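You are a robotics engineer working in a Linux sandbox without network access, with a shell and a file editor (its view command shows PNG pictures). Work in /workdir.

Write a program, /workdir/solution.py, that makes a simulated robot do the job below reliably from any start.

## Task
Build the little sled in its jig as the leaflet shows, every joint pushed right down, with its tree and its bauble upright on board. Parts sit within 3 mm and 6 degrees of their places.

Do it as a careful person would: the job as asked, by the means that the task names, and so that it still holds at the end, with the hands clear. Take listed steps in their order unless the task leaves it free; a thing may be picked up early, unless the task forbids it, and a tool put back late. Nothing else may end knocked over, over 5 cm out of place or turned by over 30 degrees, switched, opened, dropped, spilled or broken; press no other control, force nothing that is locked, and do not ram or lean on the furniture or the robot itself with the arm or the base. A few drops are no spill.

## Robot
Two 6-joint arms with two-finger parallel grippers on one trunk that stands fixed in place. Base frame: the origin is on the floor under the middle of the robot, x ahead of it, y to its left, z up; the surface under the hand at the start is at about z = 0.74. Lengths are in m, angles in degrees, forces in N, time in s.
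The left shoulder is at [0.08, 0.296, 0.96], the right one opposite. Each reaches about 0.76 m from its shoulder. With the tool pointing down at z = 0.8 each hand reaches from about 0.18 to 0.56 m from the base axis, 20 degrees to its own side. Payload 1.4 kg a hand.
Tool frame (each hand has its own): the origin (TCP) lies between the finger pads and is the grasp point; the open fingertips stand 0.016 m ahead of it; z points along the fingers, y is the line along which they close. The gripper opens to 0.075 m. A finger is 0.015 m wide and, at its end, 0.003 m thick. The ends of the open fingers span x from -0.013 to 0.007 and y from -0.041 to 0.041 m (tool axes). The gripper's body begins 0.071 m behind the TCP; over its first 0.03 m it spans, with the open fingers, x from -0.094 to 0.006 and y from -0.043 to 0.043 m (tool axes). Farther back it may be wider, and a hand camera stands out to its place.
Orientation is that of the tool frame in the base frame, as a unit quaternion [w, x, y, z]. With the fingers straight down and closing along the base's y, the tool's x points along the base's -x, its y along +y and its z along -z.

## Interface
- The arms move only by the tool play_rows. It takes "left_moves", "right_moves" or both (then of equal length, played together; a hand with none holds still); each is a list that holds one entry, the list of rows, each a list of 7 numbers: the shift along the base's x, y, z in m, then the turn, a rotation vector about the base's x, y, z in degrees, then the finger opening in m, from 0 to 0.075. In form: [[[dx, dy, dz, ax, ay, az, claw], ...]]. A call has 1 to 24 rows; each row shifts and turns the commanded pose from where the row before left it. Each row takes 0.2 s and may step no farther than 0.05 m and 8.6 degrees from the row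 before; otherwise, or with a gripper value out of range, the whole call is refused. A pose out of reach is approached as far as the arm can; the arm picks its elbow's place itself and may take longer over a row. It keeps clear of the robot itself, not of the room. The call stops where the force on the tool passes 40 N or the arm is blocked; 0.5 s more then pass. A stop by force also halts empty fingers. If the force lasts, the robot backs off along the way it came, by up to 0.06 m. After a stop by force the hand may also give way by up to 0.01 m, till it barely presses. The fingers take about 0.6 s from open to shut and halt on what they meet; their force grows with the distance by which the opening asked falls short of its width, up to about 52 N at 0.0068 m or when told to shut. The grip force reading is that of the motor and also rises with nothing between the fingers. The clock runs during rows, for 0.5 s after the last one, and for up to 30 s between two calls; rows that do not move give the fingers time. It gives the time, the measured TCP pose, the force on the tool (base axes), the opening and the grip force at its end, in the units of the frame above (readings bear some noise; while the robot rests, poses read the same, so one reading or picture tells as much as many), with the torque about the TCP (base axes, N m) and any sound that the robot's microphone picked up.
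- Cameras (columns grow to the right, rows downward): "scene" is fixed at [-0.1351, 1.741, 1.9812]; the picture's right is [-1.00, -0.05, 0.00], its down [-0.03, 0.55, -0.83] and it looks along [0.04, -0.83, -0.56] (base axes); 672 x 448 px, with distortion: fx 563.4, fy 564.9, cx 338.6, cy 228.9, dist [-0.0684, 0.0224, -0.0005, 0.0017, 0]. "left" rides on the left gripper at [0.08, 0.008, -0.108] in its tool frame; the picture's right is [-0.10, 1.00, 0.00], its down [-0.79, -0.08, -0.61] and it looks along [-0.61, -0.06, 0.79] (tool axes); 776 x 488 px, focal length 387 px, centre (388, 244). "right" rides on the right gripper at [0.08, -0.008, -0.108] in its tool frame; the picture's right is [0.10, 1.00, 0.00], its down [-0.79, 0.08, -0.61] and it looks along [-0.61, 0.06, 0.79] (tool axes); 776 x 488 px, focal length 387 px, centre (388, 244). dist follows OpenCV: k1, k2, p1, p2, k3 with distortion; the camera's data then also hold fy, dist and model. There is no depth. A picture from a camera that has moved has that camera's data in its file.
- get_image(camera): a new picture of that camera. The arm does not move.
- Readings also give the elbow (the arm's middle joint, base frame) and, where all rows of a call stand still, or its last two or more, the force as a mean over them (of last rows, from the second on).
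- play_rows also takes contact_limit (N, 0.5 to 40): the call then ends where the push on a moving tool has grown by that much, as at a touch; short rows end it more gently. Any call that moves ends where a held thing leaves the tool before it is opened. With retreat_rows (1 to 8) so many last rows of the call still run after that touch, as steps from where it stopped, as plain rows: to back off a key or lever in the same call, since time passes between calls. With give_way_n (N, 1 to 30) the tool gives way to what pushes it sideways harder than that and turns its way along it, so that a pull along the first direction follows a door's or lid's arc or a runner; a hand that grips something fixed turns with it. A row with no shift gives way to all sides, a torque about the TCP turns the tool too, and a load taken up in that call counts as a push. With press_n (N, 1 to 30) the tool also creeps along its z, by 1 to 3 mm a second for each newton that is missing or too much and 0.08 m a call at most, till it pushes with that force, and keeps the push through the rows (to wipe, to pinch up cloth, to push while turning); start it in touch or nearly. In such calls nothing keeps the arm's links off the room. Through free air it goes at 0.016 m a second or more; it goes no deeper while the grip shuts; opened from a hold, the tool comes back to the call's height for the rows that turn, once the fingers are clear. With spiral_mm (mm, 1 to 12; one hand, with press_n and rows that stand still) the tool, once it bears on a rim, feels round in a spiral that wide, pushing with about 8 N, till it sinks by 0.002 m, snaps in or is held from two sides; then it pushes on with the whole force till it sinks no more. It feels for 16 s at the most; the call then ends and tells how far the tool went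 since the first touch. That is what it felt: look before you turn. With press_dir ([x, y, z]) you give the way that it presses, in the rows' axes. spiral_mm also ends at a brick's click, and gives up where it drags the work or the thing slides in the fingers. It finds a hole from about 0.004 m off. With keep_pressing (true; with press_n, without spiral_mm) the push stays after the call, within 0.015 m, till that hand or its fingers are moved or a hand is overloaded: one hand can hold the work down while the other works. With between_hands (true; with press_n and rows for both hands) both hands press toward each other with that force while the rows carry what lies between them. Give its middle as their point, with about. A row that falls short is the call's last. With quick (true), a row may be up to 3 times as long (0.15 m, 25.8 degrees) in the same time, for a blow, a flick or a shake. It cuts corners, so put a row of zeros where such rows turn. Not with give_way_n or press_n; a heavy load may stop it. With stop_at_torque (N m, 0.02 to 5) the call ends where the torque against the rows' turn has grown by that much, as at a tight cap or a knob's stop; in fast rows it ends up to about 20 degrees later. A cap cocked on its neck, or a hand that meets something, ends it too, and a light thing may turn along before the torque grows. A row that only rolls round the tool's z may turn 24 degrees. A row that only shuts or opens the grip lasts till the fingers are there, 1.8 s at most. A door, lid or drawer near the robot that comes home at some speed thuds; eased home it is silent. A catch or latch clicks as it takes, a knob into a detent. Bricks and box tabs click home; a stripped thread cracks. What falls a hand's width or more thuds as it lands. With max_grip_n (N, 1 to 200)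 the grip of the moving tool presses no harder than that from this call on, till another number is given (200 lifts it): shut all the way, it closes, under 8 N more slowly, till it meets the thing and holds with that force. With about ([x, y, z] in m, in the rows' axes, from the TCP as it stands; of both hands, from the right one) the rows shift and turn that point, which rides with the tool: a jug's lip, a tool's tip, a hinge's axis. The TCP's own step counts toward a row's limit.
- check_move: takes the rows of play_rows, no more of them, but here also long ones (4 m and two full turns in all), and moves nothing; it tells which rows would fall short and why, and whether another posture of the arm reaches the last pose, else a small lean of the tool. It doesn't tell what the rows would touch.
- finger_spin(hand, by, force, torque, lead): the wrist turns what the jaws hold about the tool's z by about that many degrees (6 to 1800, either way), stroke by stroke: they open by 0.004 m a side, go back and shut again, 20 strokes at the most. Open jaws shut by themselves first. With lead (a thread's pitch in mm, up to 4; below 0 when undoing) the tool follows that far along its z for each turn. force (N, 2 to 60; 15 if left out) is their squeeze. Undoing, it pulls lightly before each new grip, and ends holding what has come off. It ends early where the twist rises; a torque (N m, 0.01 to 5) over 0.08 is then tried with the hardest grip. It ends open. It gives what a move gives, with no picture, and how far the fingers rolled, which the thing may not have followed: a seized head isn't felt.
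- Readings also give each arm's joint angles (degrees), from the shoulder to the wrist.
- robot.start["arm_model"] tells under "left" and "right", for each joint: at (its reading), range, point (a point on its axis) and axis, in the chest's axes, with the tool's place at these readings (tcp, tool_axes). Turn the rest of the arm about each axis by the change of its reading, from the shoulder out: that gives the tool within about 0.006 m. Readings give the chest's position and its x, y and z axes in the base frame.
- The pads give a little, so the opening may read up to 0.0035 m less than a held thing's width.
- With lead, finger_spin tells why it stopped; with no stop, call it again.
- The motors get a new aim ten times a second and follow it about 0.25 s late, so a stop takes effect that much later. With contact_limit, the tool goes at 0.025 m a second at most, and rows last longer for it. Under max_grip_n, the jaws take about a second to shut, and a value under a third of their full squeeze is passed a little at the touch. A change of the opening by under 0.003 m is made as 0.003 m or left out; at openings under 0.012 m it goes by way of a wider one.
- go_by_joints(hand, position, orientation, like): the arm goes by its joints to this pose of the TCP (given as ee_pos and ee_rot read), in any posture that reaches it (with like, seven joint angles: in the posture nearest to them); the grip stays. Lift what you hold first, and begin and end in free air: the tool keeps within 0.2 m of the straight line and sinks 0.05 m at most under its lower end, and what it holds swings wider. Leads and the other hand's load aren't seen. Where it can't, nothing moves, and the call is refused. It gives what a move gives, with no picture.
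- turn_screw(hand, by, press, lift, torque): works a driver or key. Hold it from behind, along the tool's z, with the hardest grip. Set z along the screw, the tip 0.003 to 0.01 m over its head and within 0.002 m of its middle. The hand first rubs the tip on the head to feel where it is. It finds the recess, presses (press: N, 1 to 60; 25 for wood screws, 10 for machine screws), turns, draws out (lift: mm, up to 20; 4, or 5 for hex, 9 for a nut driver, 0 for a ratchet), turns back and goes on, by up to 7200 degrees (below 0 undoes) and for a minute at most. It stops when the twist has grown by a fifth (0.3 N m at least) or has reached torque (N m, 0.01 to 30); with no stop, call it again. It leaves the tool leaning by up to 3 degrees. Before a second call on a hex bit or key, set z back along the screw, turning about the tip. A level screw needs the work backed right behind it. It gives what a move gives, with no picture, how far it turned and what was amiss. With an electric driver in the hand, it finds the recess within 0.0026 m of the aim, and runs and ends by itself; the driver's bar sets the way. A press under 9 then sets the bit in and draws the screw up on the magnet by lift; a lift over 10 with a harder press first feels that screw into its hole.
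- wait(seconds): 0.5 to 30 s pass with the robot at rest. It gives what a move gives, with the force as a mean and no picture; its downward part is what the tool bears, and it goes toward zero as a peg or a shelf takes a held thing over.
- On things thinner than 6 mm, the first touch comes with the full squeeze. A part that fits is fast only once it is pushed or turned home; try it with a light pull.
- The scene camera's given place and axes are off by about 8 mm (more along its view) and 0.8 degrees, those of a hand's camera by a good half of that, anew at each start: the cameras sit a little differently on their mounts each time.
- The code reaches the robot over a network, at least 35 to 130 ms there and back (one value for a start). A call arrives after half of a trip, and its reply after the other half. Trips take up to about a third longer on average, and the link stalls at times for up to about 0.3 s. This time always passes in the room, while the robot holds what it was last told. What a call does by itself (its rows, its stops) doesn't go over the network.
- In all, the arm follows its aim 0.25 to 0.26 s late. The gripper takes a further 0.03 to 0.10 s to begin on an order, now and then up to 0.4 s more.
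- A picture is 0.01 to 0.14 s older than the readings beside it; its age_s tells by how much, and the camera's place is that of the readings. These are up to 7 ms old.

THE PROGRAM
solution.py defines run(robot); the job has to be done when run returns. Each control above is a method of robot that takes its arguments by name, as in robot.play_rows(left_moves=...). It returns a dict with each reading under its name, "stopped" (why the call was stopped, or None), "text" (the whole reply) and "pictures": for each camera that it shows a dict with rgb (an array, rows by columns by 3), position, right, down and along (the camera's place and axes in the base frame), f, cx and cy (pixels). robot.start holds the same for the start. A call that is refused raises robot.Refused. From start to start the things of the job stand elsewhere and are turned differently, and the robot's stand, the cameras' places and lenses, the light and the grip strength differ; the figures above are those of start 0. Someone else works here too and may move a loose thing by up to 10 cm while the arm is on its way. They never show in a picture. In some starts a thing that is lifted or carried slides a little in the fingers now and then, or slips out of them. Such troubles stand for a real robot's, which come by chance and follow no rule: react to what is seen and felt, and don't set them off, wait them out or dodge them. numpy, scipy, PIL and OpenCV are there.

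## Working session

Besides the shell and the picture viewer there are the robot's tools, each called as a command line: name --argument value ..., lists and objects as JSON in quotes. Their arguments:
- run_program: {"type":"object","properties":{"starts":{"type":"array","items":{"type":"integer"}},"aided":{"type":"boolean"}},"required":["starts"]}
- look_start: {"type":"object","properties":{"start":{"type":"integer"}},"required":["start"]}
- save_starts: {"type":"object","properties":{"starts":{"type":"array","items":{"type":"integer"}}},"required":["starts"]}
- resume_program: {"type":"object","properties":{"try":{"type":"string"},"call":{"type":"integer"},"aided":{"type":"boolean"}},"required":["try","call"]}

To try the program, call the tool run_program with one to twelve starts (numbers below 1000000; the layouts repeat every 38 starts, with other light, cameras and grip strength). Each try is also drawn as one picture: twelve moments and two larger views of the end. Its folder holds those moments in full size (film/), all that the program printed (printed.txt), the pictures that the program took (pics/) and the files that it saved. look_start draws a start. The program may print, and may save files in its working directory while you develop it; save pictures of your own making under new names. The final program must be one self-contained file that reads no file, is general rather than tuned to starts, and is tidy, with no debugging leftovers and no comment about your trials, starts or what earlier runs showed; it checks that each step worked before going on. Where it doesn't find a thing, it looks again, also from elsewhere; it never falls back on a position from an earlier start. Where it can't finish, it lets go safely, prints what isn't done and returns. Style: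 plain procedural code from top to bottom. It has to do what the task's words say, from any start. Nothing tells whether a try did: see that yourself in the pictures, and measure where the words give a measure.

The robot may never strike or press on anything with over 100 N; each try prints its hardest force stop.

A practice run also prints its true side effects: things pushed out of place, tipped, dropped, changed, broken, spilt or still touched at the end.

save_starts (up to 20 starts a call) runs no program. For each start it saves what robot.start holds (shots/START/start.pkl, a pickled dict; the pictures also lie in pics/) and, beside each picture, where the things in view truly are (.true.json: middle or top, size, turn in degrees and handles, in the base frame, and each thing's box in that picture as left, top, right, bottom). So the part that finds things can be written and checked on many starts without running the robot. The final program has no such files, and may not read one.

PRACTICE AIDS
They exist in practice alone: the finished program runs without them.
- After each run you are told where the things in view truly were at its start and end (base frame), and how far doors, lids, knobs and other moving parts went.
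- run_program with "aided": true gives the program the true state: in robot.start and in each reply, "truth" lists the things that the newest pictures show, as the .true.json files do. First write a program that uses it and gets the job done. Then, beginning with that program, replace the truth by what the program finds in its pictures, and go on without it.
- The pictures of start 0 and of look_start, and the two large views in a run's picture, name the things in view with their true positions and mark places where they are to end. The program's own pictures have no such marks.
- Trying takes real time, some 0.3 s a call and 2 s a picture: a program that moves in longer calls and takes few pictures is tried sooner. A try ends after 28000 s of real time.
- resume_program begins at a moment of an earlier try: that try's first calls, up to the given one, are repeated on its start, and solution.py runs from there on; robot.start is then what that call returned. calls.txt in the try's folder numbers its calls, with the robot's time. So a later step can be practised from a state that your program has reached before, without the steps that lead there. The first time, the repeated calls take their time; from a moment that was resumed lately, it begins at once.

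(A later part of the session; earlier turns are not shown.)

```bash
cd /workdir; sed -n 200,315p src/p1_shapes.py; cat src/p5_grasps.py
```

```text
    outline = [(BACK_POST + 12.6, 0)]
    for x in (BACK_POST, POST, -POST):
        outline += [(x + 12.6, 12), (x + 12.6, 50), *notch(x, 50, 40), (x - 12.6, 50), (x - 16, 12)]
    outline += arc(-65.5, 56, 44, -99, -166.5, 8)[:-1] + arc(FORK, 56, 12.5, -55, 70, 8)
    outline += [(FORK + 4.25, 52), (FORK - 4.25, 52)] + arc(FORK, 56, 12.5, 110, 245, 8)
    return prism(outline + arc(-65.5, 56, 56, -168, -90, 11)[1:], -4, 4, "y", PLY, BURNT)


def bearer_shape():
    pegs = [joined(prism(rectangle(0, y, 8, 8), 22, 29.5, "z", PLY, PLY, ends=()),
                   prism(rectangle(0, y, 5.5, 5.5), 29.5, 32, "z", PLY, PLY, ends=(1,), walls=False))
            for y in (-PEG, 0, PEG)]
    return joined(prism(FEET + [(-55, 22), (55, 22)], -4, 4, "x", PLY, BURNT), *pegs)


def slat_shape(width, finish, holes=()):
    holes = [rectangle(-POST, 0, 8.3, 8.3), rectangle(POST, 0, 8.3, 8.3), *holes]
    return prism(rectangle(0, 0, 155, width, 4.4), 0, 6, "z", finish, BURNT, holes)


def tow_bar_shape():
    ends = [joined(prism(disc(0, 0, 3.9), *sorted((s * 34, s * 46)), "y", PLY, PLY, ends=()),
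                   prism(rectangle(0, 0, 15.8, 15.8), *sorted((s * 46, s * 58)), "y", RED, RED)) for s in (-1, 1)]
    return joined(prism(disc(0, 0, 6.6), -33.7, 33.7, "y", RED, RED), *ends)


def bauble_shape():
    """The origin is the middle of the ball; the ball's outline depends on the view and is added later."""
    shape = cone(21.5, 30, 6.3, 6.3, GOLD, ends=(1,))
    for z in np.arange(-BALL, BALL, 5):
        shape["solids"].append(solid([disc(0, 0, np.sqrt(BALL ** 2 - (z + 2.5) ** 2) - 0.8)], z, z + 5))
    shape["solids"].append(solid([disc(0, 0, 1.5)], 30, 41))
    return {**shape, "ball": BALL * MM}


def jig_shape():
    slots = [rectangle(3.8, y, 197.2, 8.2) for y in (-GAUGE, GAUGE)]
    arrow = [(-86, 0), (-66, -17.5), (-66, -6), (-50, -6), (-50, 6), (-66, 6), (-66, 17.5)]
    return joined(board(rectangle(-3, 0, 246.1, 136.2, 5), 16, slots),
                  prism(arrow, 16, 16.1, "z", BURNT, BOARD, ends=(1,), walls=False, filled=False))


def rack_shape():
    slots = [rectangle(x, 42, 9.4, 111.8) for x in (65, -15, -85)] + [rectangle(6.5, y, 197.5, 9.4) for y in (-85, -40)]
    return board(rectangle(0, 0, 241, 211, 5), 11, slots)


def slat_rest_shape():
    rails = [prism(rectangle(x, 0, 8, 170), 4, 13, "z", BOARD, BOARD_SIDE, ends=(1,)) for x in (-39, 39)]
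    return joined(board(rectangle(0, 0, 130, 170), 4), *rails)


def leaflet_shape():
    """The leaflet leans back on its stand; the origin is the middle of its foot."""
    corners, face = [(0, -210, 4), (0, 210, 4), (150, 210, 265), (150, -210, 265)], unit(np.array([-261.0, 0, 150]))
    rows = [row for a, b in zip(corners, corners[1:] + corners[:1])
            for row in edge_rows(a, b, face, unit(np.cross(np.subtract(b, a), face)), RIDGE, PAPER, PAPER, 8)]
    return make_shape(rows, [solid([[(-2, 0), (150, 265), (190, 0)]], -210, 210, "y")])


def make_shapes():
    return {
        "leaflet": leaflet_shape(),
        "jig": jig_shape(), "rack": rack_shape(), "slat rest": slat_rest_shape(),
        "ornament rack": board(rectangle(0, 0, 58, 138, 4), 16, [disc(0, 38, 12), disc(0, -40, 4)]),
        "runner": runner_shape(), "bearer": bearer_shape(),
        "wide slat": slat_shape(32, PLY, [disc(TREE_HOLE, 0, 3.2), disc(BAUBLE_HOLE, 0, 10.3)]),
        "narrow slat": slat_shape(20, RED),
        "backrest": prism(FEET + arc(0, 49.6, 55, 180, 0, 25, 30.4), -4, 4, "x", RED, BURNT),
        "tow bar": tow_bar_shape(),
        "tree": joined(cone(0, 11, 3, 3, PLY, ends=(0,)), cone(11, 22, 10.5, 10.5, BURNT, ends=(0,)),
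                       cone(22, 75, 14, 3.2, YARN, slices=6)),
        "bauble": bauble_shape(),
    }


def depth_at(body, xy):
    cell = ((xy - body["low"][:2]) * (CELLS_PER_MM / MM) + 0.5).astype(int)
    rows, columns = body["depth"].shape
    return body["depth"][cell[..., 1].clip(0, rows - 1), cell[..., 0].clip(0, columns - 1)]


def bounds_of(shape):
    corners = np.array([body["T"][:3, :3] @ body[end] for body in shape["solids"] for end in ("low", "high")])
    return corners.min(0), corners.max(0)


def distance_to(shape, T, points, limit=0.04):
    """Signed distance from points to a shape at pose T, up to a limit."""
    result, local = np.full(len(points), limit), apply(inv(T), points)
    low, high = bounds_of(shape)
    near = np.flatnonzero(((local > low - limit) & (local < high + limit)).all(1))
    for body in shape["solids"] if len(near) else ():
        P = local[near] @ body["T"][:3, :3]
        beyond = np.maximum(body["low"] - P, P - body["high"])
        flat, outside = depth_at(body, P[:, :2]), norm(beyond[:, :2].clip(0))
        d = np.c_[np.where(outside > 0, np.hypot(flat, outside), flat), beyond[:, 2]]
        result[near] = np.minimum(result[near], norm(d.clip(0)) + d.max(1).clip(None, 0))
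    return result


def hidden_by(shape, T, points):
    """Which points (camera frame) lie behind or inside a shape at pose T."""
    hidden, steps = np.zeros(len(points), bool), (np.arange(20) + 0.5) / 20
    for body in shape["solids"]:
        M = inv(T @ body["T"])
        eye, ray = M[:3, 3], points @ M[:3, :3].T + 1e-12
        t0, t1 = (body["low"] + 0.15 * MM - eye) / ray, (body["high"] - 0.15 * MM - eye) / ray
        enter, leave = np.minimum(t0, t1).max(1).clip(0), np.maximum(t0, t1).min(1).clip(None, 0.998)
        k = np.flatnonzero((enter < leave) & ~hidden)
        if not len(k):
            continue
        t = enter[k, None] + (leave - enter)[k, None] * steps
        hidden[k] = (depth_at(body, eye[:2] + t[..., None] * ray[k, None, :2]) < -0.4 * MM).any(1)
    return hidden


# ---------------------------------------------------------------- choosing grasps
# A pinch is a point of a part, the axis along which the fingers close on it, the width there and a cost.

X, Y = np.eye(3)[:2]
PINCHES = {
    "runner": [((POST, 0, 34), Y, 8, 0), ((-POST, 0, 34), Y, 8, 2), ((-POST, 0, 43), X, 26, 3), ((BACK_POST - 18.5, 0, 43), X, 62.2, 4)],
    "bearer": [((0, 0, 15), X, 8, 0), ((0, 0, 27), Y, 8, 2)],
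    "wide slat": [((0, 0, 3), Y, 32, 0)],
    "narrow slat": [((0, 0, 3), Y, 20, 0)],
    "backrest": [((0, 0, 64), X, 8, 0), ((0, 35, 55), X, 8, 2), ((0, -35, 55), X, 8, 2)],
    "tow bar": [((0, 0, 0), turn(y=a) @ X, 13.2, 0) for a in (0, -15, 15, -30, 30)],
    "tree": [((0, 0, 28), Y, 28, 0)],
    "bauble": [((0, 0, 0), Y, 45, 0)],
}
FLIP = turn(z=180)
SPINS = [turn(z=a) for a in range(0, 360, 10)]
SYMMETRIES = {
    "runner": [turn()], "backrest": [turn()], "bearer": [turn(), FLIP], "tree": SPINS, "bauble": SPINS,
    "wide slat": [turn(), turn(x=180)], "narrow slat": [turn(), FLIP, turn(x=180), turn(y=180)],
    "tow bar": [turn(y=a) @ R for a in (0, 90, 180, 270) for R in (turn(), FLIP)],
}
# How a part can rest on the table: the height of its origin, its turn and the cost of leaving it so.
RESTS = {
    "runner": [(4, turn(x=90), 0), (4, turn(x=-90), 0), (0, turn(), 3)],
    "bearer": [(0, turn(), 0), (4, turn(y=90), 1), (4, turn(y=-90), 1)],
    "wide slat": [(0, turn(), 0)], "narrow slat": [(0, turn(), 0)], "tow bar": [(7.9, turn(), 0)],
    "backrest": [(4, turn(y=90), 0), (4, turn(y=-90), 0), (0, turn(), 4)],
    "tree": [(18.1, turn(y=101.5), 0), (0, turn(), 12)],
    "bauble": [(BALL, turn(), 0), (BALL, turn(y=100), 1)],
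}
CLAW_ROOM, HOVER, MOVE_COST = 0.012, 0.045, 8


def grasps_of(kind):
    """All grasps of a kind of part: the grip's poses in the part's frame, the widths and the costs."""
    if "grasps" not in SHAPES[kind]:
        poses, widths, costs = [], [], []
        for point, axis, width, cost in PINCHES[kind]:
            square = unit(UP - axis * axis[2])
            for angle, side, (beyond, shallow) in product(range(0, 360, 5), (1, -1), BITES):
                ahead = turn(*axis * angle) @ square
                R = np.c_[np.cross(side * axis, ahead), side * axis, ahead]
                poses.append(pose(np.array(point) * MM + ahead * (beyond - 16) * MM, R))
                widths.append(width * MM)
                costs.append(cost + shallow)
        poses, widths, costs = np.array(poses), np.array(widths), np.array(costs)
        fits = np.zeros(len(poses), bool)
        for width in set(widths):
            balls = moved_balls(poses[widths == width], gripper_balls(width + 2 * MM))
            fits[widths == width] = (distance_to(SHAPES[kind], np.eye(4), balls[..., :3].reshape(-1, 3), 0.04)
                                     .reshape(balls.shape[:2]) > balls[..., 3]).all(1)
        SHAPES[kind]["grasps"] = poses[fits], widths[fits], costs[fits]
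    return SHAPES[kind]["grasps"]


BITES = ((10, 0), (6, 0.4), (2, 1.2), (0, 2.5), (-2, 4))


def twins(kind, T):
    """The poses in which a part looks just as it does at T."""
    middle = pose(UP * 3 * MM * ("slat" in kind))
    if SYMMETRIES[kind] is SPINS and abs(T[2, 2]) < 0.97:
        T = T @ pose(R=turn(z=heading(T[2, :2])))
    return np.array([T @ middle @ pose(R=R) @ inv(middle) for R in SYMMETRIES[kind]])


def way_out(G):
    """The direction in which open fingers leave a grasp: upward, square to their closing axis."""
    return unit(UP - G[..., :3, 1] * G[..., 2:3, 1])


def grasp_costs(kind, places, obstacles):
    """For each hand and grasp of a part at any of the places: the cost, infinite where it won't do, and the place."""
    grasps, widths, _ = grasps_of(kind)
    G = places[:, None] @ grasps
    slope, lean = np.degrees(np.arcsin(abs(G[..., 2, 1]).clip(0, 1))), np.degrees(np.arccos((-G[..., 2, 2]).clip(-1, 1)))
    costs = np.full((2, *lean.shape), np.inf)
    k = (slope < (35 if kind == "tow bar" else 20)) & (lean < 85)
    for h, hand in enumerate(HANDS):
        above = G[k] + pose(UP * 0.025, np.zeros((3, 3))) - pose(R=np.zeros((3, 3)))
        margin = np.minimum(rough_joints(hand, G[k])[1], rough_joints(hand, above)[1])
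        costs[h][k] = np.where(margin > 2.5, 8 / margin.clip(1), np.inf) + (lean[k] / 32) ** 2 + (slope[k] / 15) ** 2
    for width in set(widths):
        k = np.isfinite(costs).any(0) & (widths == width)
        balls = moved_balls(G[k], gripper_balls(min(width + CLAW_ROOM, OPEN)))
        room, out = (balls[..., 2] - balls[..., 3]).min(-1) + 0.7 * MM, np.c_[way_out(G[k]), np.zeros(k.sum())]
        for lift in (0, 0.012, 0.028) if obstacles else ():
            left = room > MM
            room[left] = np.minimum(room[left], clearance(balls[left] + out[left, None] * lift, obstacles))
        costs[:, k] += np.where(room > MM, 2 * MM / room.clip(MM), np.inf)
    return costs.min(1).ravel(), places[np.tile(costs.argmin(1), 1).ravel()]


def resting_places(name):
    """Poses on free stretches of the table in which the part could be left to take a new grasp."""
    kind, others = THINGS[name]["kind"], [n for n in THINGS if n != name]
    spots = free_spots(others, norm(np.subtract(*bounds_of(SHAPES[kind]))) / 2 + 0.025)
    return [(pose((*spot[:2], height * MM), turn(z=yaw) @ R) @ pose(-middle_of(kind) * (R.T @ UP == 0)), cost)
            for spot in spots for height, R, cost in RESTS[kind] for yaw in range(0, 360, 20)]


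def middle_of(kind):
    return np.mean(bounds_of(SHAPES[kind]), 0)


def plan_move(name, goals, dislike):
    """The next move toward one of the goals (pose, cost): hand, grasp, the part's pose before and after,
    and whether that is the goal. Where no single grasp serves well, the part is first set down elsewhere."""
    kind, others = THINGS[name]["kind"], [n for n in THINGS if n != name]
    grasps, widths, base = grasps_of(kind)
    base = np.tile(base, 2) + dislike
    start, start_place = grasp_costs(kind, twins(kind, THINGS[name]["T"]), others)
    ends = [grasp_costs(kind, twins(kind, T), others) for T, _ in goals]
    end_costs = np.array([costs + cost for (costs, _), (_, cost) in zip(ends, goals)])
    end = end_costs.min(0) + base
    best = int(np.argmin(start + end))
    total, place, final = (start + end)[best], ends[end_costs[:, best].argmin()][1][best], True
    if total > start.min() + end.min() + MOVE_COST + 2 and np.isfinite(start.min() + end.min()):
        rests = resting_places(name)
        table = np.array([grasp_costs(kind, twins(kind, T), ())[0] for T, _ in rests]).reshape(len(rests), len(end))
        stay = np.array([cost for _, cost in rests]) + MOVE_COST
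        onward = (table + end).min(1) + stay
        useful = np.argsort(onward)[:40]
        onward = np.minimum(onward, np.min([(table + table[r] + base).min(1) + onward[r] for r in useful], 0, initial=np.inf) + stay)
        for r in np.argsort((start + base + table).min(1) + onward)[:6]:
            costs, places = grasp_costs(kind, twins(kind, rests[r][0]), others)
            g = int(np.argmin(start + base + costs))
            if (start + base + costs)[g] + onward[r] < total:
                total, best, place, final = (start + base + costs)[g] + onward[r], g, places[g], False
    if not np.isfinite(total):
        return None
    g = best % len(grasps)
    return {"hand": HANDS[best // len(grasps)], "grasp": grasps[g], "width": widths[g], "from": start_place[best],
            "to": place, "final": final, "cost": total}
```

View /workdir/start0/pics/000_scene.png

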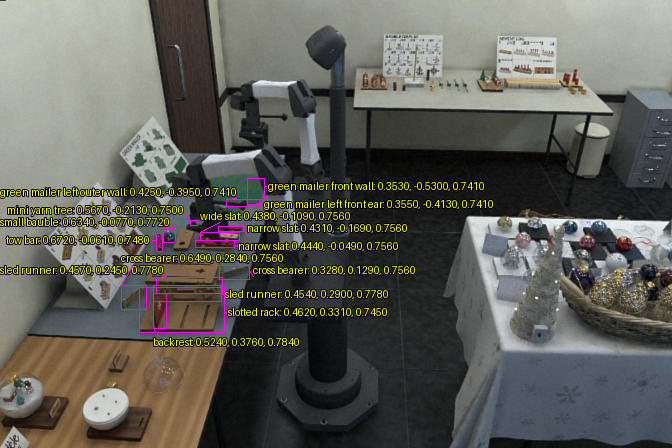

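```bash
cd /workdir; ls runs/023_start3 runs/024_start3; cat runs/023_start3/notes.txt | cut -c1-170 | head -150
```

```text
runs/023_start3:
bearer_1_end.jpg
bearer_1_in.jpg
bearer_1_over.jpg
bearer_2_end.jpg
bearer_2_in.jpg
bearer_2_over.jpg
calls.txt
film
film.png
log.pkl
notes.txt
pics
printed.txt
solution.py

runs/024_start3:
calls.txt
film
film.png
left.png
log.pkl
notes.txt
pics
printed.txt
right.png
solution.py
1 bearer 1 plan ('left', True, '2.8', '8') [52.5 1.2 67.0 -3.9 3.9 89.9]
4 pick bearer 1 0.67/244 [-0.6 -0.5 0.6 -0.4 0.6 -0.0] [1.6 -4.3 48.7 0.3 -1.7 -0.1]
7 pick bearer 1 0.72/211 [-1.0 -0.7 0.8 -0.5 0.7 -0.2] [1.0 1.2 19.3 0.1 -0.3 0.5]
16 pick bearer 1 0.76/195 [-1.0 -0.6 0.8 -0.6 0.8 -0.2] [0.9 -0.1 0.1 0.1 -0.2 0.4]
17 width 0.0072 57.5
22 over bearer 1 0.92/255 slid [-0.6 0.1 0.5 -0.3 -0.6 -0.1] miss [0.6 1.0 20.2 0.6 -0.2 -0.3]
30 over bearer 1 0.92/270 slid [-0.0 0.0 0.1 -0.0 0.0 -0.1] miss [-1.4 0.0 -1.2 -0.1 0.1 -1.1]
38 over bearer 1 0.92/272 slid [0.0 0.0 -0.0 -0.0 0.0 0.0] miss [-1.6 0.6 -1.6 0.2 0.2 -0.9]
46 over bearer 1 0.92/274 slid [-0.0 0.0 -0.0 -0.0 -0.1 0.0] miss [-1.4 -0.1 0.5 -0.0 0.2 -0.8]
54 over bearer 1 0.91/282 slid [-0.0 0.0 -0.0 -0.0 0.0 0.0] miss [1.3 -0.1 0.1 0.1 -0.1 0.9]
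66 down [-0.0 0.0 15.8 -0.2 -0.2 -0.1]
67   F [0.0 -0.0 -1.5] [-1.4 -0.4 13.4] h 13.5 [-4.9 1.3 0.4] 
68   F [0.3 0.0 -1.5] [-0.8 1.3 11.6] h 11.8 [-0.0 0.5 0.2] 
69   F [0.4 -0.1 -1.5] [-0.8 1.4 11.1] h 11.3 [-4.9 1.0 -0.3] 
70   F [0.5 -0.3 -2.7] [-0.6 1.3 11.2] h 11.5 [4.7 -1.5 3.3] 
71   F [0.6 -0.4 -3.9] [-1.2 1.2 9.7] h 10.1 [-2.5 0.6 2.6] 
72   F [0.7 -0.6 -3.9] [-0.8 0.7 9.0] h 9.4 [-2.7 1.6 2.9] 
73   F [0.8 -0.7 -5.3] [-1.1 0.2 6.9] h 7.5 [-2.6 0.8 4.3] 
74   F [1.0 -0.7 -5.3] [-1.0 0.8 6.4] h 7.0 [-2.2 1.7 3.6] 
75   F [1.1 -0.8 -6.8] [-0.8 0.9 5.5] h 6.2 [-2.8 2.5 5.4] 
76   F [1.2 -0.9 -8.5] [-1.2 1.0 4.8] h 5.7 [-2.8 1.6 6.7] 
77   F [1.3 -1.0 -10.4] [-1.2 1.8 3.9] h 5.0 [-2.8 2.4 8.7] 
78   F [1.5 -1.2 -12.4] [-1.2 1.0 -2.3] h -1.0 [-1.6 1.9 10.7] 
79   F [1.6 -1.3 -12.4] [-1.0 1.0 -2.7] h -1.4 [-3.3 1.5 11.7] 
80   F [1.7 -1.5 -14.7] [-1.4 0.8 -3.4] h -1.9 [-4.4 1.2 13.6] 
81   F [1.9 -1.6 -16.4] [-1.3 0.9 -3.8] h -2.1 [-2.3 1.5 15.3] 
84 in [0.2 1.5 0.3 0.1 0.0 0.0]
92 sled r2(-0.0 -0.1 0.1 -2.9 -0.0 -0.0|0.8) r1(0.1 0.1 0.0 -2.1 0.0 -0.0|0.9) b1(0.1 1.6 0.2 0.0 0.3 -0.0|0.8)
92 bearer 2 plan ('left', True, '1.1', '8') [-52.5 -0.0 59.0 0.0 0.0 -90.0]
96 pick bearer 2 0.79/244 [0.3 -0.1 0.3 0.1 -0.4 -0.2] [-1.1 0.9 49.0 0.3 0.3 0.2]
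99 pick bearer 2 0.84/251 [0.4 0.1 0.2 0.1 -0.7 -0.1] [-0.2 0.3 19.4 -0.2 0.1 -0.1]
104 pick bearer 2 0.80/254 [0.3 -0.0 0.2 0.2 -0.6 -0.1] [0.2 0.3 0.3 -0.1 -0.1 0.0]
105 width 0.0072 58.5
110 over bearer 2 0.86/218 slid [-0.3 -0.0 0.1 -0.1 -0.0 0.1] miss [0.9 -0.0 19.8 0.1 -0.1 -0.1]
118 over bearer 2 0.87/218 slid [-0.0 -0.0 0.1 -0.0 0.0 -0.0] miss [-0.1 0.6 -0.6 0.2 0.0 -0.0]
125 down [-0.1 0.1 14.8 -0.0 -0.1 -0.0]
126   F [0.0 -0.0 -1.5] [-0.4 -1.9 14.4] h 14.5 [-3.1 2.2 0.6] 
127   F [0.1 0.2 -2.7] [-0.0 -2.7 12.9] h 13.2 [2.0 -1.4 1.2] 
128   F [0.1 0.3 -2.7] [-0.6 -0.9 12.6] h 12.8 [-0.6 0.9 0.4] 
129   F [0.1 0.4 -3.9] [-0.1 -0.4 12.0] h 12.4 [0.8 -1.7 3.2] 
130   F [0.1 0.5 -5.3] [-0.2 -0.3 11.5] h 12.1 [-0.3 0.8 4.0] 
131   F [0.2 0.5 -6.8] [-0.6 -1.0 9.9] h 10.5 [-1.7 -0.5 5.9] 
132   F [0.2 0.6 -6.8] [-0.4 -1.4 8.4] h 9.1 [0.1 -1.1 5.9] 
133   F [0.3 0.8 -6.8] [-0.8 -1.9 4.9] h 5.6 [-0.6 -0.0 4.8] 
134   F [0.4 1.0 -6.8] [-0.3 -2.2 3.4] h 4.1 [-2.2 -0.5 5.7] 
135   F [0.4 1.3 -6.8] [-0.5 -2.2 2.8] h 3.4 [-1.4 -0.6 5.5] 
136   F [0.5 1.6 -8.5] [-0.1 -2.6 2.0] h 2.8 [0.8 -1.7 8.1] 
137   F [0.5 1.9 -10.4] [-0.8 -2.6 1.5] h 2.6 [-0.3 -1.0 9.4] 
138   F [0.6 2.2 -12.4] [-0.7 -2.7 1.1] h 2.4 [0.5 -2.8 11.3] 
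139   F [0.7 2.5 -14.7] [-0.5 -2.5 0.4] h 1.9 [0.7 -3.5 14.2] 
140   F [0.7 2.8 -17.1] [-0.8 -2.7 -0.4] h 1.3 [-1.6 -2.6 15.8] 
141   F [0.8 3.1 -19.8] [-0.7 -2.7 -1.1] h 0.8 [-1.1 -2.0 18.1] 
144 in [0.1 -3.1 2.2 0.2 -0.4 -0.2]
152 sled r2(-0.2 -0.1 0.0 -2.3 0.0 -0.1|0.9) r1(0.1 0.2 -0.1 -1.2 -0.1 -0.0|0.8) b1(0.1 1.3 0.6 0.3 -0.9 -0.1|0.9) b2(-0.2 -2.7 5.4 -1.1 0.2 -0.2|0.6)
152 press bearer 2 [-0.0 29.0 22.0] 5.97
170   P [-0.1 0.1 -2.0] [-0.2 -0.8 -1.3] 
171   P [-0.1 0.2 -4.0] [-0.8 0.5 -5.1] 
172   P [-0.0 0.1 -6.0] [-0.9 -0.5 -6.4] 
173   P [0.1 0.2 -8.0] [-1.4 -1.2 -6.8] 
174   P [0.3 0.3 -10.0] [-0.6 -0.2 -7.2] 
178 sled r2(-0.2 0.2 0.2 3.4 -0.0 0.0|0.9) r1(0.0 0.2 0.1 3.7 -0.1 -0.1|0.9) b1(0.1 -1.5 4.2 5.9 -0.2 -0.2|0.9) b2(-0.3 -2.2 3.8 -1.2 0.3 0.1|0.8)
178 press bearer 1 [0.0 29.0 22.0] 7.11
199   P [-0.1 -0.0 -2.0] [-3.7 2.4 -2.5] 
200   P [0.3 -0.3 -4.0] [-4.5 1.5 -7.2] 
201   P [0.9 -0.5 -6.0] [-4.5 1.6 -7.9] 
202   P [1.4 -0.7 -8.0] [-4.8 1.0 -8.5] 
203   P [2.0 -0.8 -10.0] [-4.0 1.7 -8.7] 
204   P [2.5 -1.0 -12.0] [-4.0 1.8 -9.2] 
208 sled r2(-0.1 -0.1 0.1 -2.2 0.1 -0.0|0.9) r1(-0.0 -0.0 -0.1 -1.5 0.1 0.1|0.9) b1(-0.5 1.2 1.5 1.5 -1.4 0.9|0.7) b2(0.0 -1.4 5.2 -1.6 1.0 0.3|0.6)
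208 press bearer 2 [-0.0 29.0 22.0] 5.98
227   P [-0.1 0.2 -2.0] [0.8 -1.1 -0.6] 
228   P [-0.1 0.3 -4.0] [0.7 -1.1 -1.9] 
229   P [-0.2 0.4 -6.0] [-0.7 -0.4 -7.0] 
230   P [-0.1 0.5 -8.0] [-0.9 -0.7 -8.0] 
231   P [-0.0 0.6 -10.0] [-0.8 -0.5 -8.3] 
232   P [0.1 0.6 -12.0] [-0.6 -0.3 -8.8] 
233   P [0.1 0.7 -14.0] [-0.7 -0.5 -9.3] 
237 sled r2(0.0 0.2 0.1 2.9 0.0 0.1|0.9) r1(0.1 0.1 0.1 3.2 -0.1 -0.1|0.9) b1(0.5 -1.3 3.7 5.1 -0.5 -0.3|0.9) b2(-0.3 -2.0 4.1 -1.8 0.3 -0.0|0.8)
237 press bearer 1 [0.0 29.0 22.0] 6.21
255   P [-0.0 -0.0 -2.0] [-2.5 1.1 -5.5] 
256   P [0.3 -0.2 -4.0] [-2.5 1.1 -6.6] 
257   P [0.6 -0.3 -6.0] [-2.4 1.3 -7.1] 
258   P [0.9 -0.5 -8.0] [-2.8 1.1 -7.6] 
259   P [1.2 -0.6 -10.0] [-2.7 0.7 -8.1] 
260   P [1.5 -0.7 -12.0] [-2.5 1.0 -8.6] 
261   P [1.8 -0.8 -14.0] [-2.6 1.1 -9.0] 
262   P [2.1 -0.9 -16.0] [-2.6 1.3 -9.4] 
266 sled r2(-0.0 -0.1 0.1 -2.1 0.1 -0.0|0.9) r1(0.0 -0.1 0.0 -1.5 0.1 0.0|0.9) b1(0.1 1.2 0.6 0.3 -1.1 0.1|0.8) b2(-0.2 -1.0 5.7 -3.0 1.2 0.1|0.7)
266 press bearer 2 [-0.0 29.0 22.0] 7.21
287   P [-0.1 0.0 -2.0] [0.1 -0.7 -1.4] 
288   P [-0.1 0.1 -4.0] [-0.2 0.1 -5.1] 
289   P [-0.1 0.1 -6.0] [-0.7 -1.2 -7.7] 
290   P [-0.0 0.2 -8.0] [-0.3 -0.8 -8.3] 
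291   P [0.0 0.3 -10.0] [-0.2 -0.5 -8.8] 
292   P [0.1 0.4 -12.0] [-0.2 -0.1 -9.2] 
293   P [0.1 0.4 -14.0] [-0.3 -0.3 -9.6] 
294   P [0.1 0.4 -16.0] [-0.6 -0.4 -10.1] 
295   P [0.2 0.5 -18.0] [-0.5 -0.6 -10.4] 
299 sled r2(0.1 0.0 0.1 -0.9 -0.1 -0.1|0.9) r1(0.1 0.3 -0.1 -0.1 -0.1 -0.1|0.9) b1(0.5 0.8 1.1 1.4 -0.7 -0.2|0.8) b2(-0.2 0.2 5.7 -4.5 0.4 0.0|0.8)
299 press bearer 2 [-0.0 29.0 22.0] 7.92
320   P [0.0 0.1 -2.0] [-0.1 0.3 -2.2] 
321   P [0.0 0.0 -4.0] [0.5 0.1 -4.6] 
322   P [-0.0 0.0 -6.0] [-0.0 -0.6 -5.8] 
323   P [-0.0 0.1 -8.0] [-0.5 -1.1 -6.4] 
324   P [0.0 0.2 -10.0] [0.4 -0.2 -6.7] 
325   P [-0.0 0.2 -12.0] [-0.2 -0.5 -7.2] 
326   P [0.0 0.3 -14.0] [-0.1 -0.3 -7.9] 
327   P [0.0 0.3 -16.0] [-0.2 -0.2 -8.4] 
328   P [0.1 0.4 -18.0] [-0.5 -0.4 -8.9] 
329   P [0.1 0.4 -20.0] [-0.4 -0.3 -9.3] 
333 sled r2(-0.1 0.1 0.1 2.3 0.0 0.0|0.9) r1(0.1 0.1 0.0 2.8 -0.0 -0.1|0.9) b1(0.4 -1.1 3.4 4.5 -0.7 -0.3|0.8) b2(-0.2 -1.6 3.6 -1.1 0.5 0.1|0.8)
```

View /workdir/runs/023_start3/bearer_2_in.jpg

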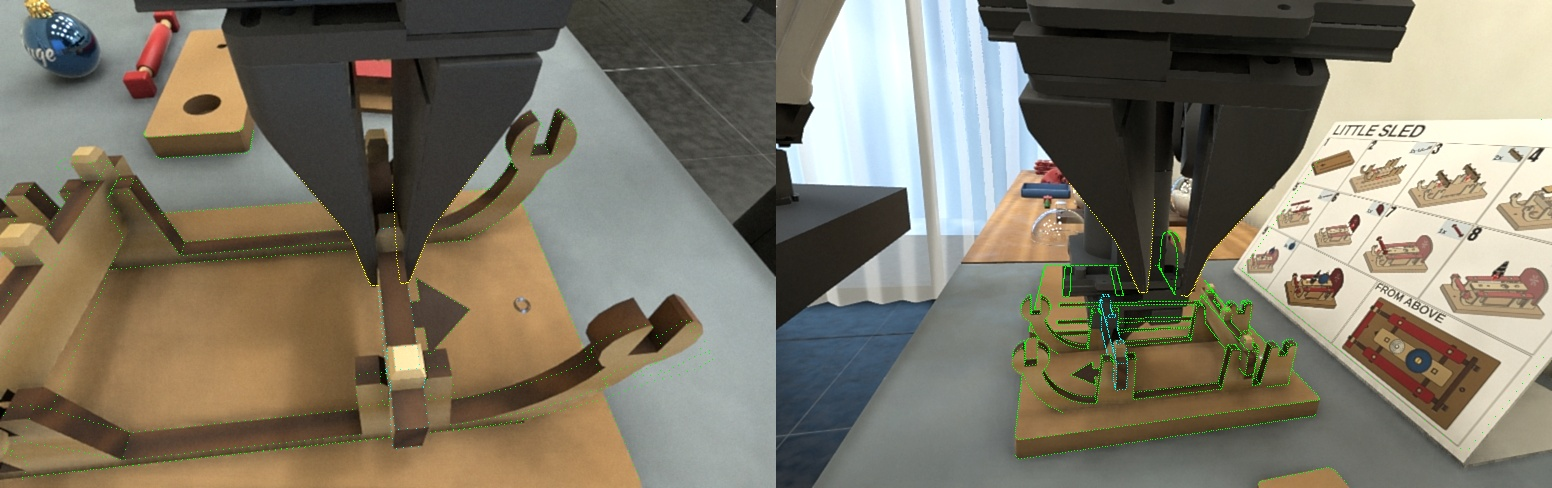

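```bash
cd /workdir; cat src/p2_vision.py
```

```text
# ---------------------------------------------------------------- what the program knows
# THINGS: name -> kind, world pose "T", its uncertainty "sd", and for a held thing "hand" and its
# pose "in_hand". ARMS: hand -> arm model, calibration, last readings and the grip's world pose "T".

SHAPES, THINGS, ARMS, STATE = {}, {}, {}, {}
HANDS = ("left", "right")


def other_than(hand):
    return HANDS[1 - HANDS.index(hand)]


def add_thing(name, kind, T, sd):
    THINGS[name] = {"kind": kind, "shape": SHAPES[kind], "T": T, "sd": sd, "hand": None}


def place_of(name):
    thing = THINGS[name]
    return ARMS[thing["hand"]]["T"] @ thing["in_hand"] if thing["hand"] else thing["T"]


# ---------------------------------------------------------------- the gripper, in its own frame
# The origin lies between the pads, 16 mm behind the middle of the fingertips; the axes are the tool's.

FINGER_Z = np.array([16, 10.5, 2, -6, -14, -20.6, -27, -37.8, -47, -62])
FINGER_THICKNESS = np.array([2.8, 4.1, 5.55, 6.95, 8.85, 11.65, 14.2, 18.75, 22.85, 26])


def finger_back(z):
    return -5 - (16 - z) * 0.933


def finger_shape(width):
    """The fingers' edges that the hand's own camera sees against the background."""
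    rows = []
    for s in (-1, 1):
        y, inward = s * width / MM / 2, np.array([0, -s, 0])
        rows += edge_rows((5, y, 16), (-5, y, 16), inward, UP, RIDGE, BLACK, BLACK, 1)
        rows += edge_rows((-5, y, 16), (finger_back(-4), y, -4), inward, (-0.73, 0, 0.68), RIDGE, BLACK, BLACK, 1)
        outer = np.c_[np.full(8, 5), y + s * FINGER_THICKNESS[:8], FINGER_Z[:8]]
        for a, b in zip(outer, outer[1:]):
            rows += edge_rows(a, b, (1, 0, 0), -inward, RIDGE, BLACK, BLACK, 1)
        rows += edge_rows((5, y, 16), outer[0], (1, 0, 0), UP, RIDGE, BLACK, BLACK, 0.5)
    return make_shape(rows)


def gripper_balls(width):
    """Centres and radii of balls that cover the fingers, the gripper's body and its camera."""
    balls = []
    for z in (14.5, 11, 7, 2, -3, -9, -16, -24, -33, -43, -54):
        r = np.interp(-z, -FINGER_Z, FINGER_THICKNESS) / 2
        back = finger_back(z) + 0.4 * r - 2
        for x in np.linspace(7 - r, back, int((7 - r - back) / max(r * 1.3, 3.5)) + 2):
            balls += [(x, s * (width / MM / 2 + r), z, r) for s in (-1, 1)]
    reach = max(33, width / MM / 2 + 20)
    balls += [(x, y, z, 12) for x in np.linspace(-84, -4, 6) for y in np.linspace(-reach, reach, 7) for z in (-76, -92)]
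    balls += [(-44, 0, z, 36) for z in (-115, -140, -165, -190)]
    balls += [(x, 0, -118, 9) for x in range(0, 80, 12)] + [(86, y, -117, 17) for y in (-16, 0, 16)]
    return np.array(balls) * MM


# ---------------------------------------------------------------- pictures

def pixels(view, points):
    return points[..., :2] / points[..., 2:].clip(0.005) * view["f"] + view["centre"]


def camera_of(view):
    """World pose of the camera; the view follows its arm's pose while that arm has not moved."""
    return view["T"] @ ARMS[view["hand"]]["camera"]


def mask_fingers(view, margin=4):
    to_camera, mask = inv(ARMS[view["hand"]]["camera"]), np.zeros(view["rgb"].shape[:2], np.uint8)
    for s in (-1, 1):
        y = s * view["width"] / MM / 2
        for i in range(len(FINGER_Z) - 1):
            corners = [(x, y + s * t, FINGER_Z[k]) for k in (i, i + 1)
                       for x, t in ((5, 0), (5, FINGER_THICKNESS[k]), (finger_back(FINGER_Z[k]), min(FINGER_Z[k], 0) / 15))]
            uv = pixels(view, apply(to_camera, np.array(corners) * MM))
            cv2.fillConvexPoly(mask, cv2.convexHull(uv.round().astype(np.int32)), 1)
    base = pixels(view, apply(to_camera, np.array([(5, -70, -52), (5, 70, -52), (5, 70, -90), (5, -70, -90)]) * MM))
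    cv2.fillConvexPoly(mask, base.round().astype(np.int32), 1)
    view["free"] = cv2.dilate(mask, np.ones((2 * margin + 1, 2 * margin + 1), np.uint8)) == 0


def make_view(hand, picture):
    arm = ARMS[hand]
    view = {"hand": hand, "rgb": picture["rgb"], "f": picture["f"], "T": arm["T"], "width": arm["width"],
            "centre": np.array([picture["cx"], picture["cy"]]) - 0.5, "joints": arm["joints"],
            "other": ARMS[other_than(hand)]["T"],
            "smooth": cv2.GaussianBlur(np.sqrt(picture["rgb"].astype(np.float32) / 255), (0, 0), 0.7)}
    mask_fingers(view)
    return view


def ball_outline(radius, centre, count=90):
    """The rim of a ball (or of a stack of them) as a camera sees it: points, directions and outward normals."""
    centre, a = centre[..., None, :], np.linspace(0, 2 * np.pi, count, endpoint=False)[:, None]
    sight, ratio = unit(centre), (radius / norm(centre)[..., None]).clip(0, 0.9)
    u = unit(np.cross(sight, (0, 1, 0)))
    out = np.cos(a) * u + np.sin(a) * np.cross(sight, u)
    return centre - sight * radius * ratio + out * radius * np.sqrt(1 - ratio ** 2), np.cross(sight, out), out


def visible_edges(view, shape, T, blockers=(), masked=True):
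    """The edge points in view of a shape at T (camera frame): points, picture normals, brighter side."""
    P, R = apply(T, shape["point"]), T[:3, :3]
    a, b, along = shape["a"] @ R.T, shape["b"] @ R.T, shape["along"] @ R.T
    sees_a, sees_b = (a * P).sum(1) < 0, (b * P).sum(1) < 0
    keep = np.choose(shape["kind"], [sees_a | sees_b, sees_a & sees_b, sees_a ^ sees_b])
    both, tone = sees_a & sees_b, TONE[shape["finish"]]
    rise = np.where(both, tone[:, 1] - tone[:, 0], 0.47 - np.where(sees_a, tone[:, 0], tone[:, 1]))
    toward = np.where(both[:, None], b - a, a + b) * (np.sign(rise) * (abs(rise) > 0.15))[:, None]
    P, along, toward = P[keep], along[keep], toward[keep]
    if "ball" in shape:
        P, along, toward = ball_outline(shape["ball"], T[:3, 3])
    k = np.flatnonzero(P[:, 2] > 0.03)
    uv, size = pixels(view, P[k]), np.array(view["free"].shape[::-1])
    k = k[((uv > 3) & (uv < size - 4)).all(1)]
    if masked:
        uv = pixels(view, P[k]).round().astype(int)
        k = k[view["free"][uv[:, 1], uv[:, 0]]]
    for other, T_other in [(shape, T), *blockers]:
        k = k[~hidden_by(other, T_other, P[k])] if len(k) else k
    k = k[norm(np.cross(unit(P[k]), along[k])) > 0.25]
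    P, uv = P[k], pixels(view, P[k])
    normal = unit(pixels(view, P + along[k] * MM) - uv)[:, ::-1] * (-1, 1)
    return P, normal, np.sign(((pixels(view, P + toward[k] * MM) - uv) * normal).sum(1))


def edge_peaks(view, uv, normal, brighter, reach, keep=5):
    """Offsets (px) and strengths (0 to 1) of the strongest edges along each normal."""
    s, profile = np.arange(-reach - 1, reach + 1.1, 0.5), 0
    for aside in (-1.5, 0, 1.5):
        q = (uv[:, None] + aside * normal[:, None, ::-1] * (1, -1) + s[:, None] * normal[:, None]).astype(np.float32)
        profile = profile + cv2.remap(view["smooth"], q[..., 0], q[..., 1], cv2.INTER_LINEAR,
                                      borderMode=cv2.BORDER_REPLICATE) / 3
    step = profile[:, 2:] - profile[:, :-2]
    slope = norm(step)
    before, here, after = slope[:, :-2], slope[:, 1:-1], slope[:, 2:]
    strength = ((here >= after) & (here > before)) * np.clip((here - 0.008) / 0.03, 0, 1)
    strength *= np.where(step[:, 1:-1, 0] * brighter[:, None] < 0, 0.15, 1)
    offset = s[2:-2] + 0.25 * ((before - after) / np.minimum(before - 2 * here + after, -1e-9)).clip(-1, 1)
    best = np.argsort(-strength * (1 + here), 1)[:, :keep]
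    return np.take_along_axis(offset, best, 1), np.take_along_axis(strength, best, 1)


def pixel_rows(view, P, normal, frame):
    """How far each edge point moves along its normal per twist (m, degrees) of a frame (camera axes)."""
    g = np.c_[normal, -(normal * P[:, :2]).sum(1) / P[:, 2]] * (view["f"] / P[:, 2:])
    return np.c_[g @ frame[:3, :3], np.radians(np.cross(P - frame[:3, 3], g) @ frame[:3, :3])]


def solve_edges(rows, offset, strength, prior, so_far, widths):
    """The twists that draw the edge points onto the peaks: step, inlier weights, information."""
    step = np.zeros(len(prior))
    for width in widths:
        pull = strength * np.exp(-0.5 * ((offset - (rows @ step)[:, None]) / width) ** 2)
        total = pull.sum(1)
        target, weight = (pull * offset).sum(1) / (total + 1e-12), total / (total + 0.15)
        weighted = rows.T * (weight / (8 * width ** 2))
        information = weighted @ rows
        step = np.linalg.solve(information + prior, weighted @ target - prior @ so_far)
    return step, np.minimum(total * 1.5, 1), information


WIDE = ((26, (12, 10, 8, 8)), (16, (7, 6, 5, 4)), (10, (4, 3, 2.5, 2)), (5, (1.5, 1.2, 1, 1)), (3, (1, 0.8, 0.8)))
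NEAR, FINE = WIDE[2:], WIDE[3:]


def fit_camera_mount(hand, views):
    """Places the camera on its gripper from the outline of the fingers."""
    arm, so_far, prior = ARMS[hand], np.zeros(6), np.diag(spread(4, 0.4) ** -2)
    for reach, widths in WIDE[:1] + WIDE:
        rows, peaks, T = [], [], inv(arm["camera"])
        for view in views:
            P, normal, brighter = visible_edges(view, finger_shape(view["width"]), T, masked=False)
            rows.append(-pixel_rows(view, P, normal, np.eye(4)))
            peaks.append(edge_peaks(view, pixels(view, P), normal, brighter, reach))
        step, inlier, _ = solve_edges(np.vstack(rows), *np.concatenate(peaks, 1), prior, so_far, widths)
        arm["camera"], so_far = arm["camera"] @ twist(step), so_far + step
    for view in views:
        mask_fingers(view)
    return inlier.mean()


def edges_in_sight(view, name, places, grips):
    """The edge points of a thing that neither other things nor the other gripper hide."""
    to_camera, other = inv(camera_of(view)), other_than(view["hand"])
    scene = {n: (THINGS[n]["shape"], to_camera @ T) for n, T in places.items()}
    P, normal, brighter = visible_edges(view, *scene[name], [scene[n] for n in scene if n != name])
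    k = ~behind_gripper(other, to_camera @ grips.get(other, view["other"]), P)
    return P[k], normal[k], brighter[k]


def fit(views, names, stages=NEAR):
    """Moves the views and the named things, within their uncertainties, till the edges match the
    pictures. Returns for each thing the share of its edge points that match, and their number."""
    column = [slice(6 * i, 6 * i + 6) for i in range(len(views) + len(names))]
    of_thing, of_hand = dict(zip(names, column[len(views):])), {v["hand"]: c for v, c in zip(views, column)}
    prior = block_diag(*[inv(view["prior"]) for view in views], *[np.diag(THINGS[name]["sd"] ** -2) for name in names])
    so_far, result = np.zeros(len(prior)), {name: (0.0, 0) for name in names}
    for reach, widths in stages:
        rows, peaks, owners = [], [], []
        grips = {view["hand"]: view["T"] for view in views if view["joints"] is ARMS[view["hand"]]["joints"]}
        places = {name: grips.get(t["hand"], ARMS[t["hand"]]["T"]) @ t["in_hand"] if t["hand"] else t["T"]
                  for name, t in THINGS.items()}
        for (view, of_view), name in product(zip(views, column), names):
            P, normal, brighter = edges_in_sight(view, name, places, grips if view["hand"] in grips else {})
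            if len(P) < 5:
                continue
            holder, to_camera, J = THINGS[name]["hand"], inv(camera_of(view)), np.zeros((len(P), len(prior)))
            frame = places[name] @ inv(THINGS[name]["in_hand"]) if holder else pose(places[name][:3, 3])
            J[:, of_thing[name]] = pixel_rows(view, P, normal, to_camera @ frame)
            if holder in of_hand:
                J[:, of_hand[holder]] = J[:, of_thing[name]]
            J[:, of_view] -= pixel_rows(view, P, normal, to_camera @ view["T"])
            rows.append(J)
            peaks.append(edge_peaks(view, pixels(view, P), normal, brighter, reach))
            owners += [name] * len(P)
        if not rows:
            return result
        step, inlier, information = solve_edges(np.vstack(rows), *np.concatenate(peaks, 1), prior, so_far, widths)
        so_far += step
        for view, of_view in zip(views, column):
            view["T"] = view["T"] @ twist(step[of_view])
        for name in names:
            thing, move = THINGS[name], twist(step[of_thing[name]])
            if thing["hand"]:
                thing["in_hand"] = move @ thing["in_hand"]
            else:
                thing["T"] = pose(thing["T"][:3, 3]) @ move @ pose(R=thing["T"][:3, :3])
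    covariance = inv(information + prior)
    for view, of_view in zip(views, column):
        view["covariance"] = covariance[of_view, of_view]
    for name in names:
        mine = inlier[np.array(owners) == name]
        result[name] = (mine.mean() if len(mine) else 0.0, len(mine))
    return result


def behind_gripper(hand, T, points):
    """Which points (camera frame) the gripper at T hides."""
    balls = gripper_balls(ARMS[hand]["width"])
    centres, distance = apply(T, balls[:, :3]), norm(points)[:, None]
    along = np.clip(unit(points) @ centres.T, 0, distance)
    miss = (centres ** 2).sum(1) - 2 * along * (unit(points) @ centres.T) + along ** 2
    return (miss < (balls[:, 3] + 1.2 * MM) ** 2).any(1)
```

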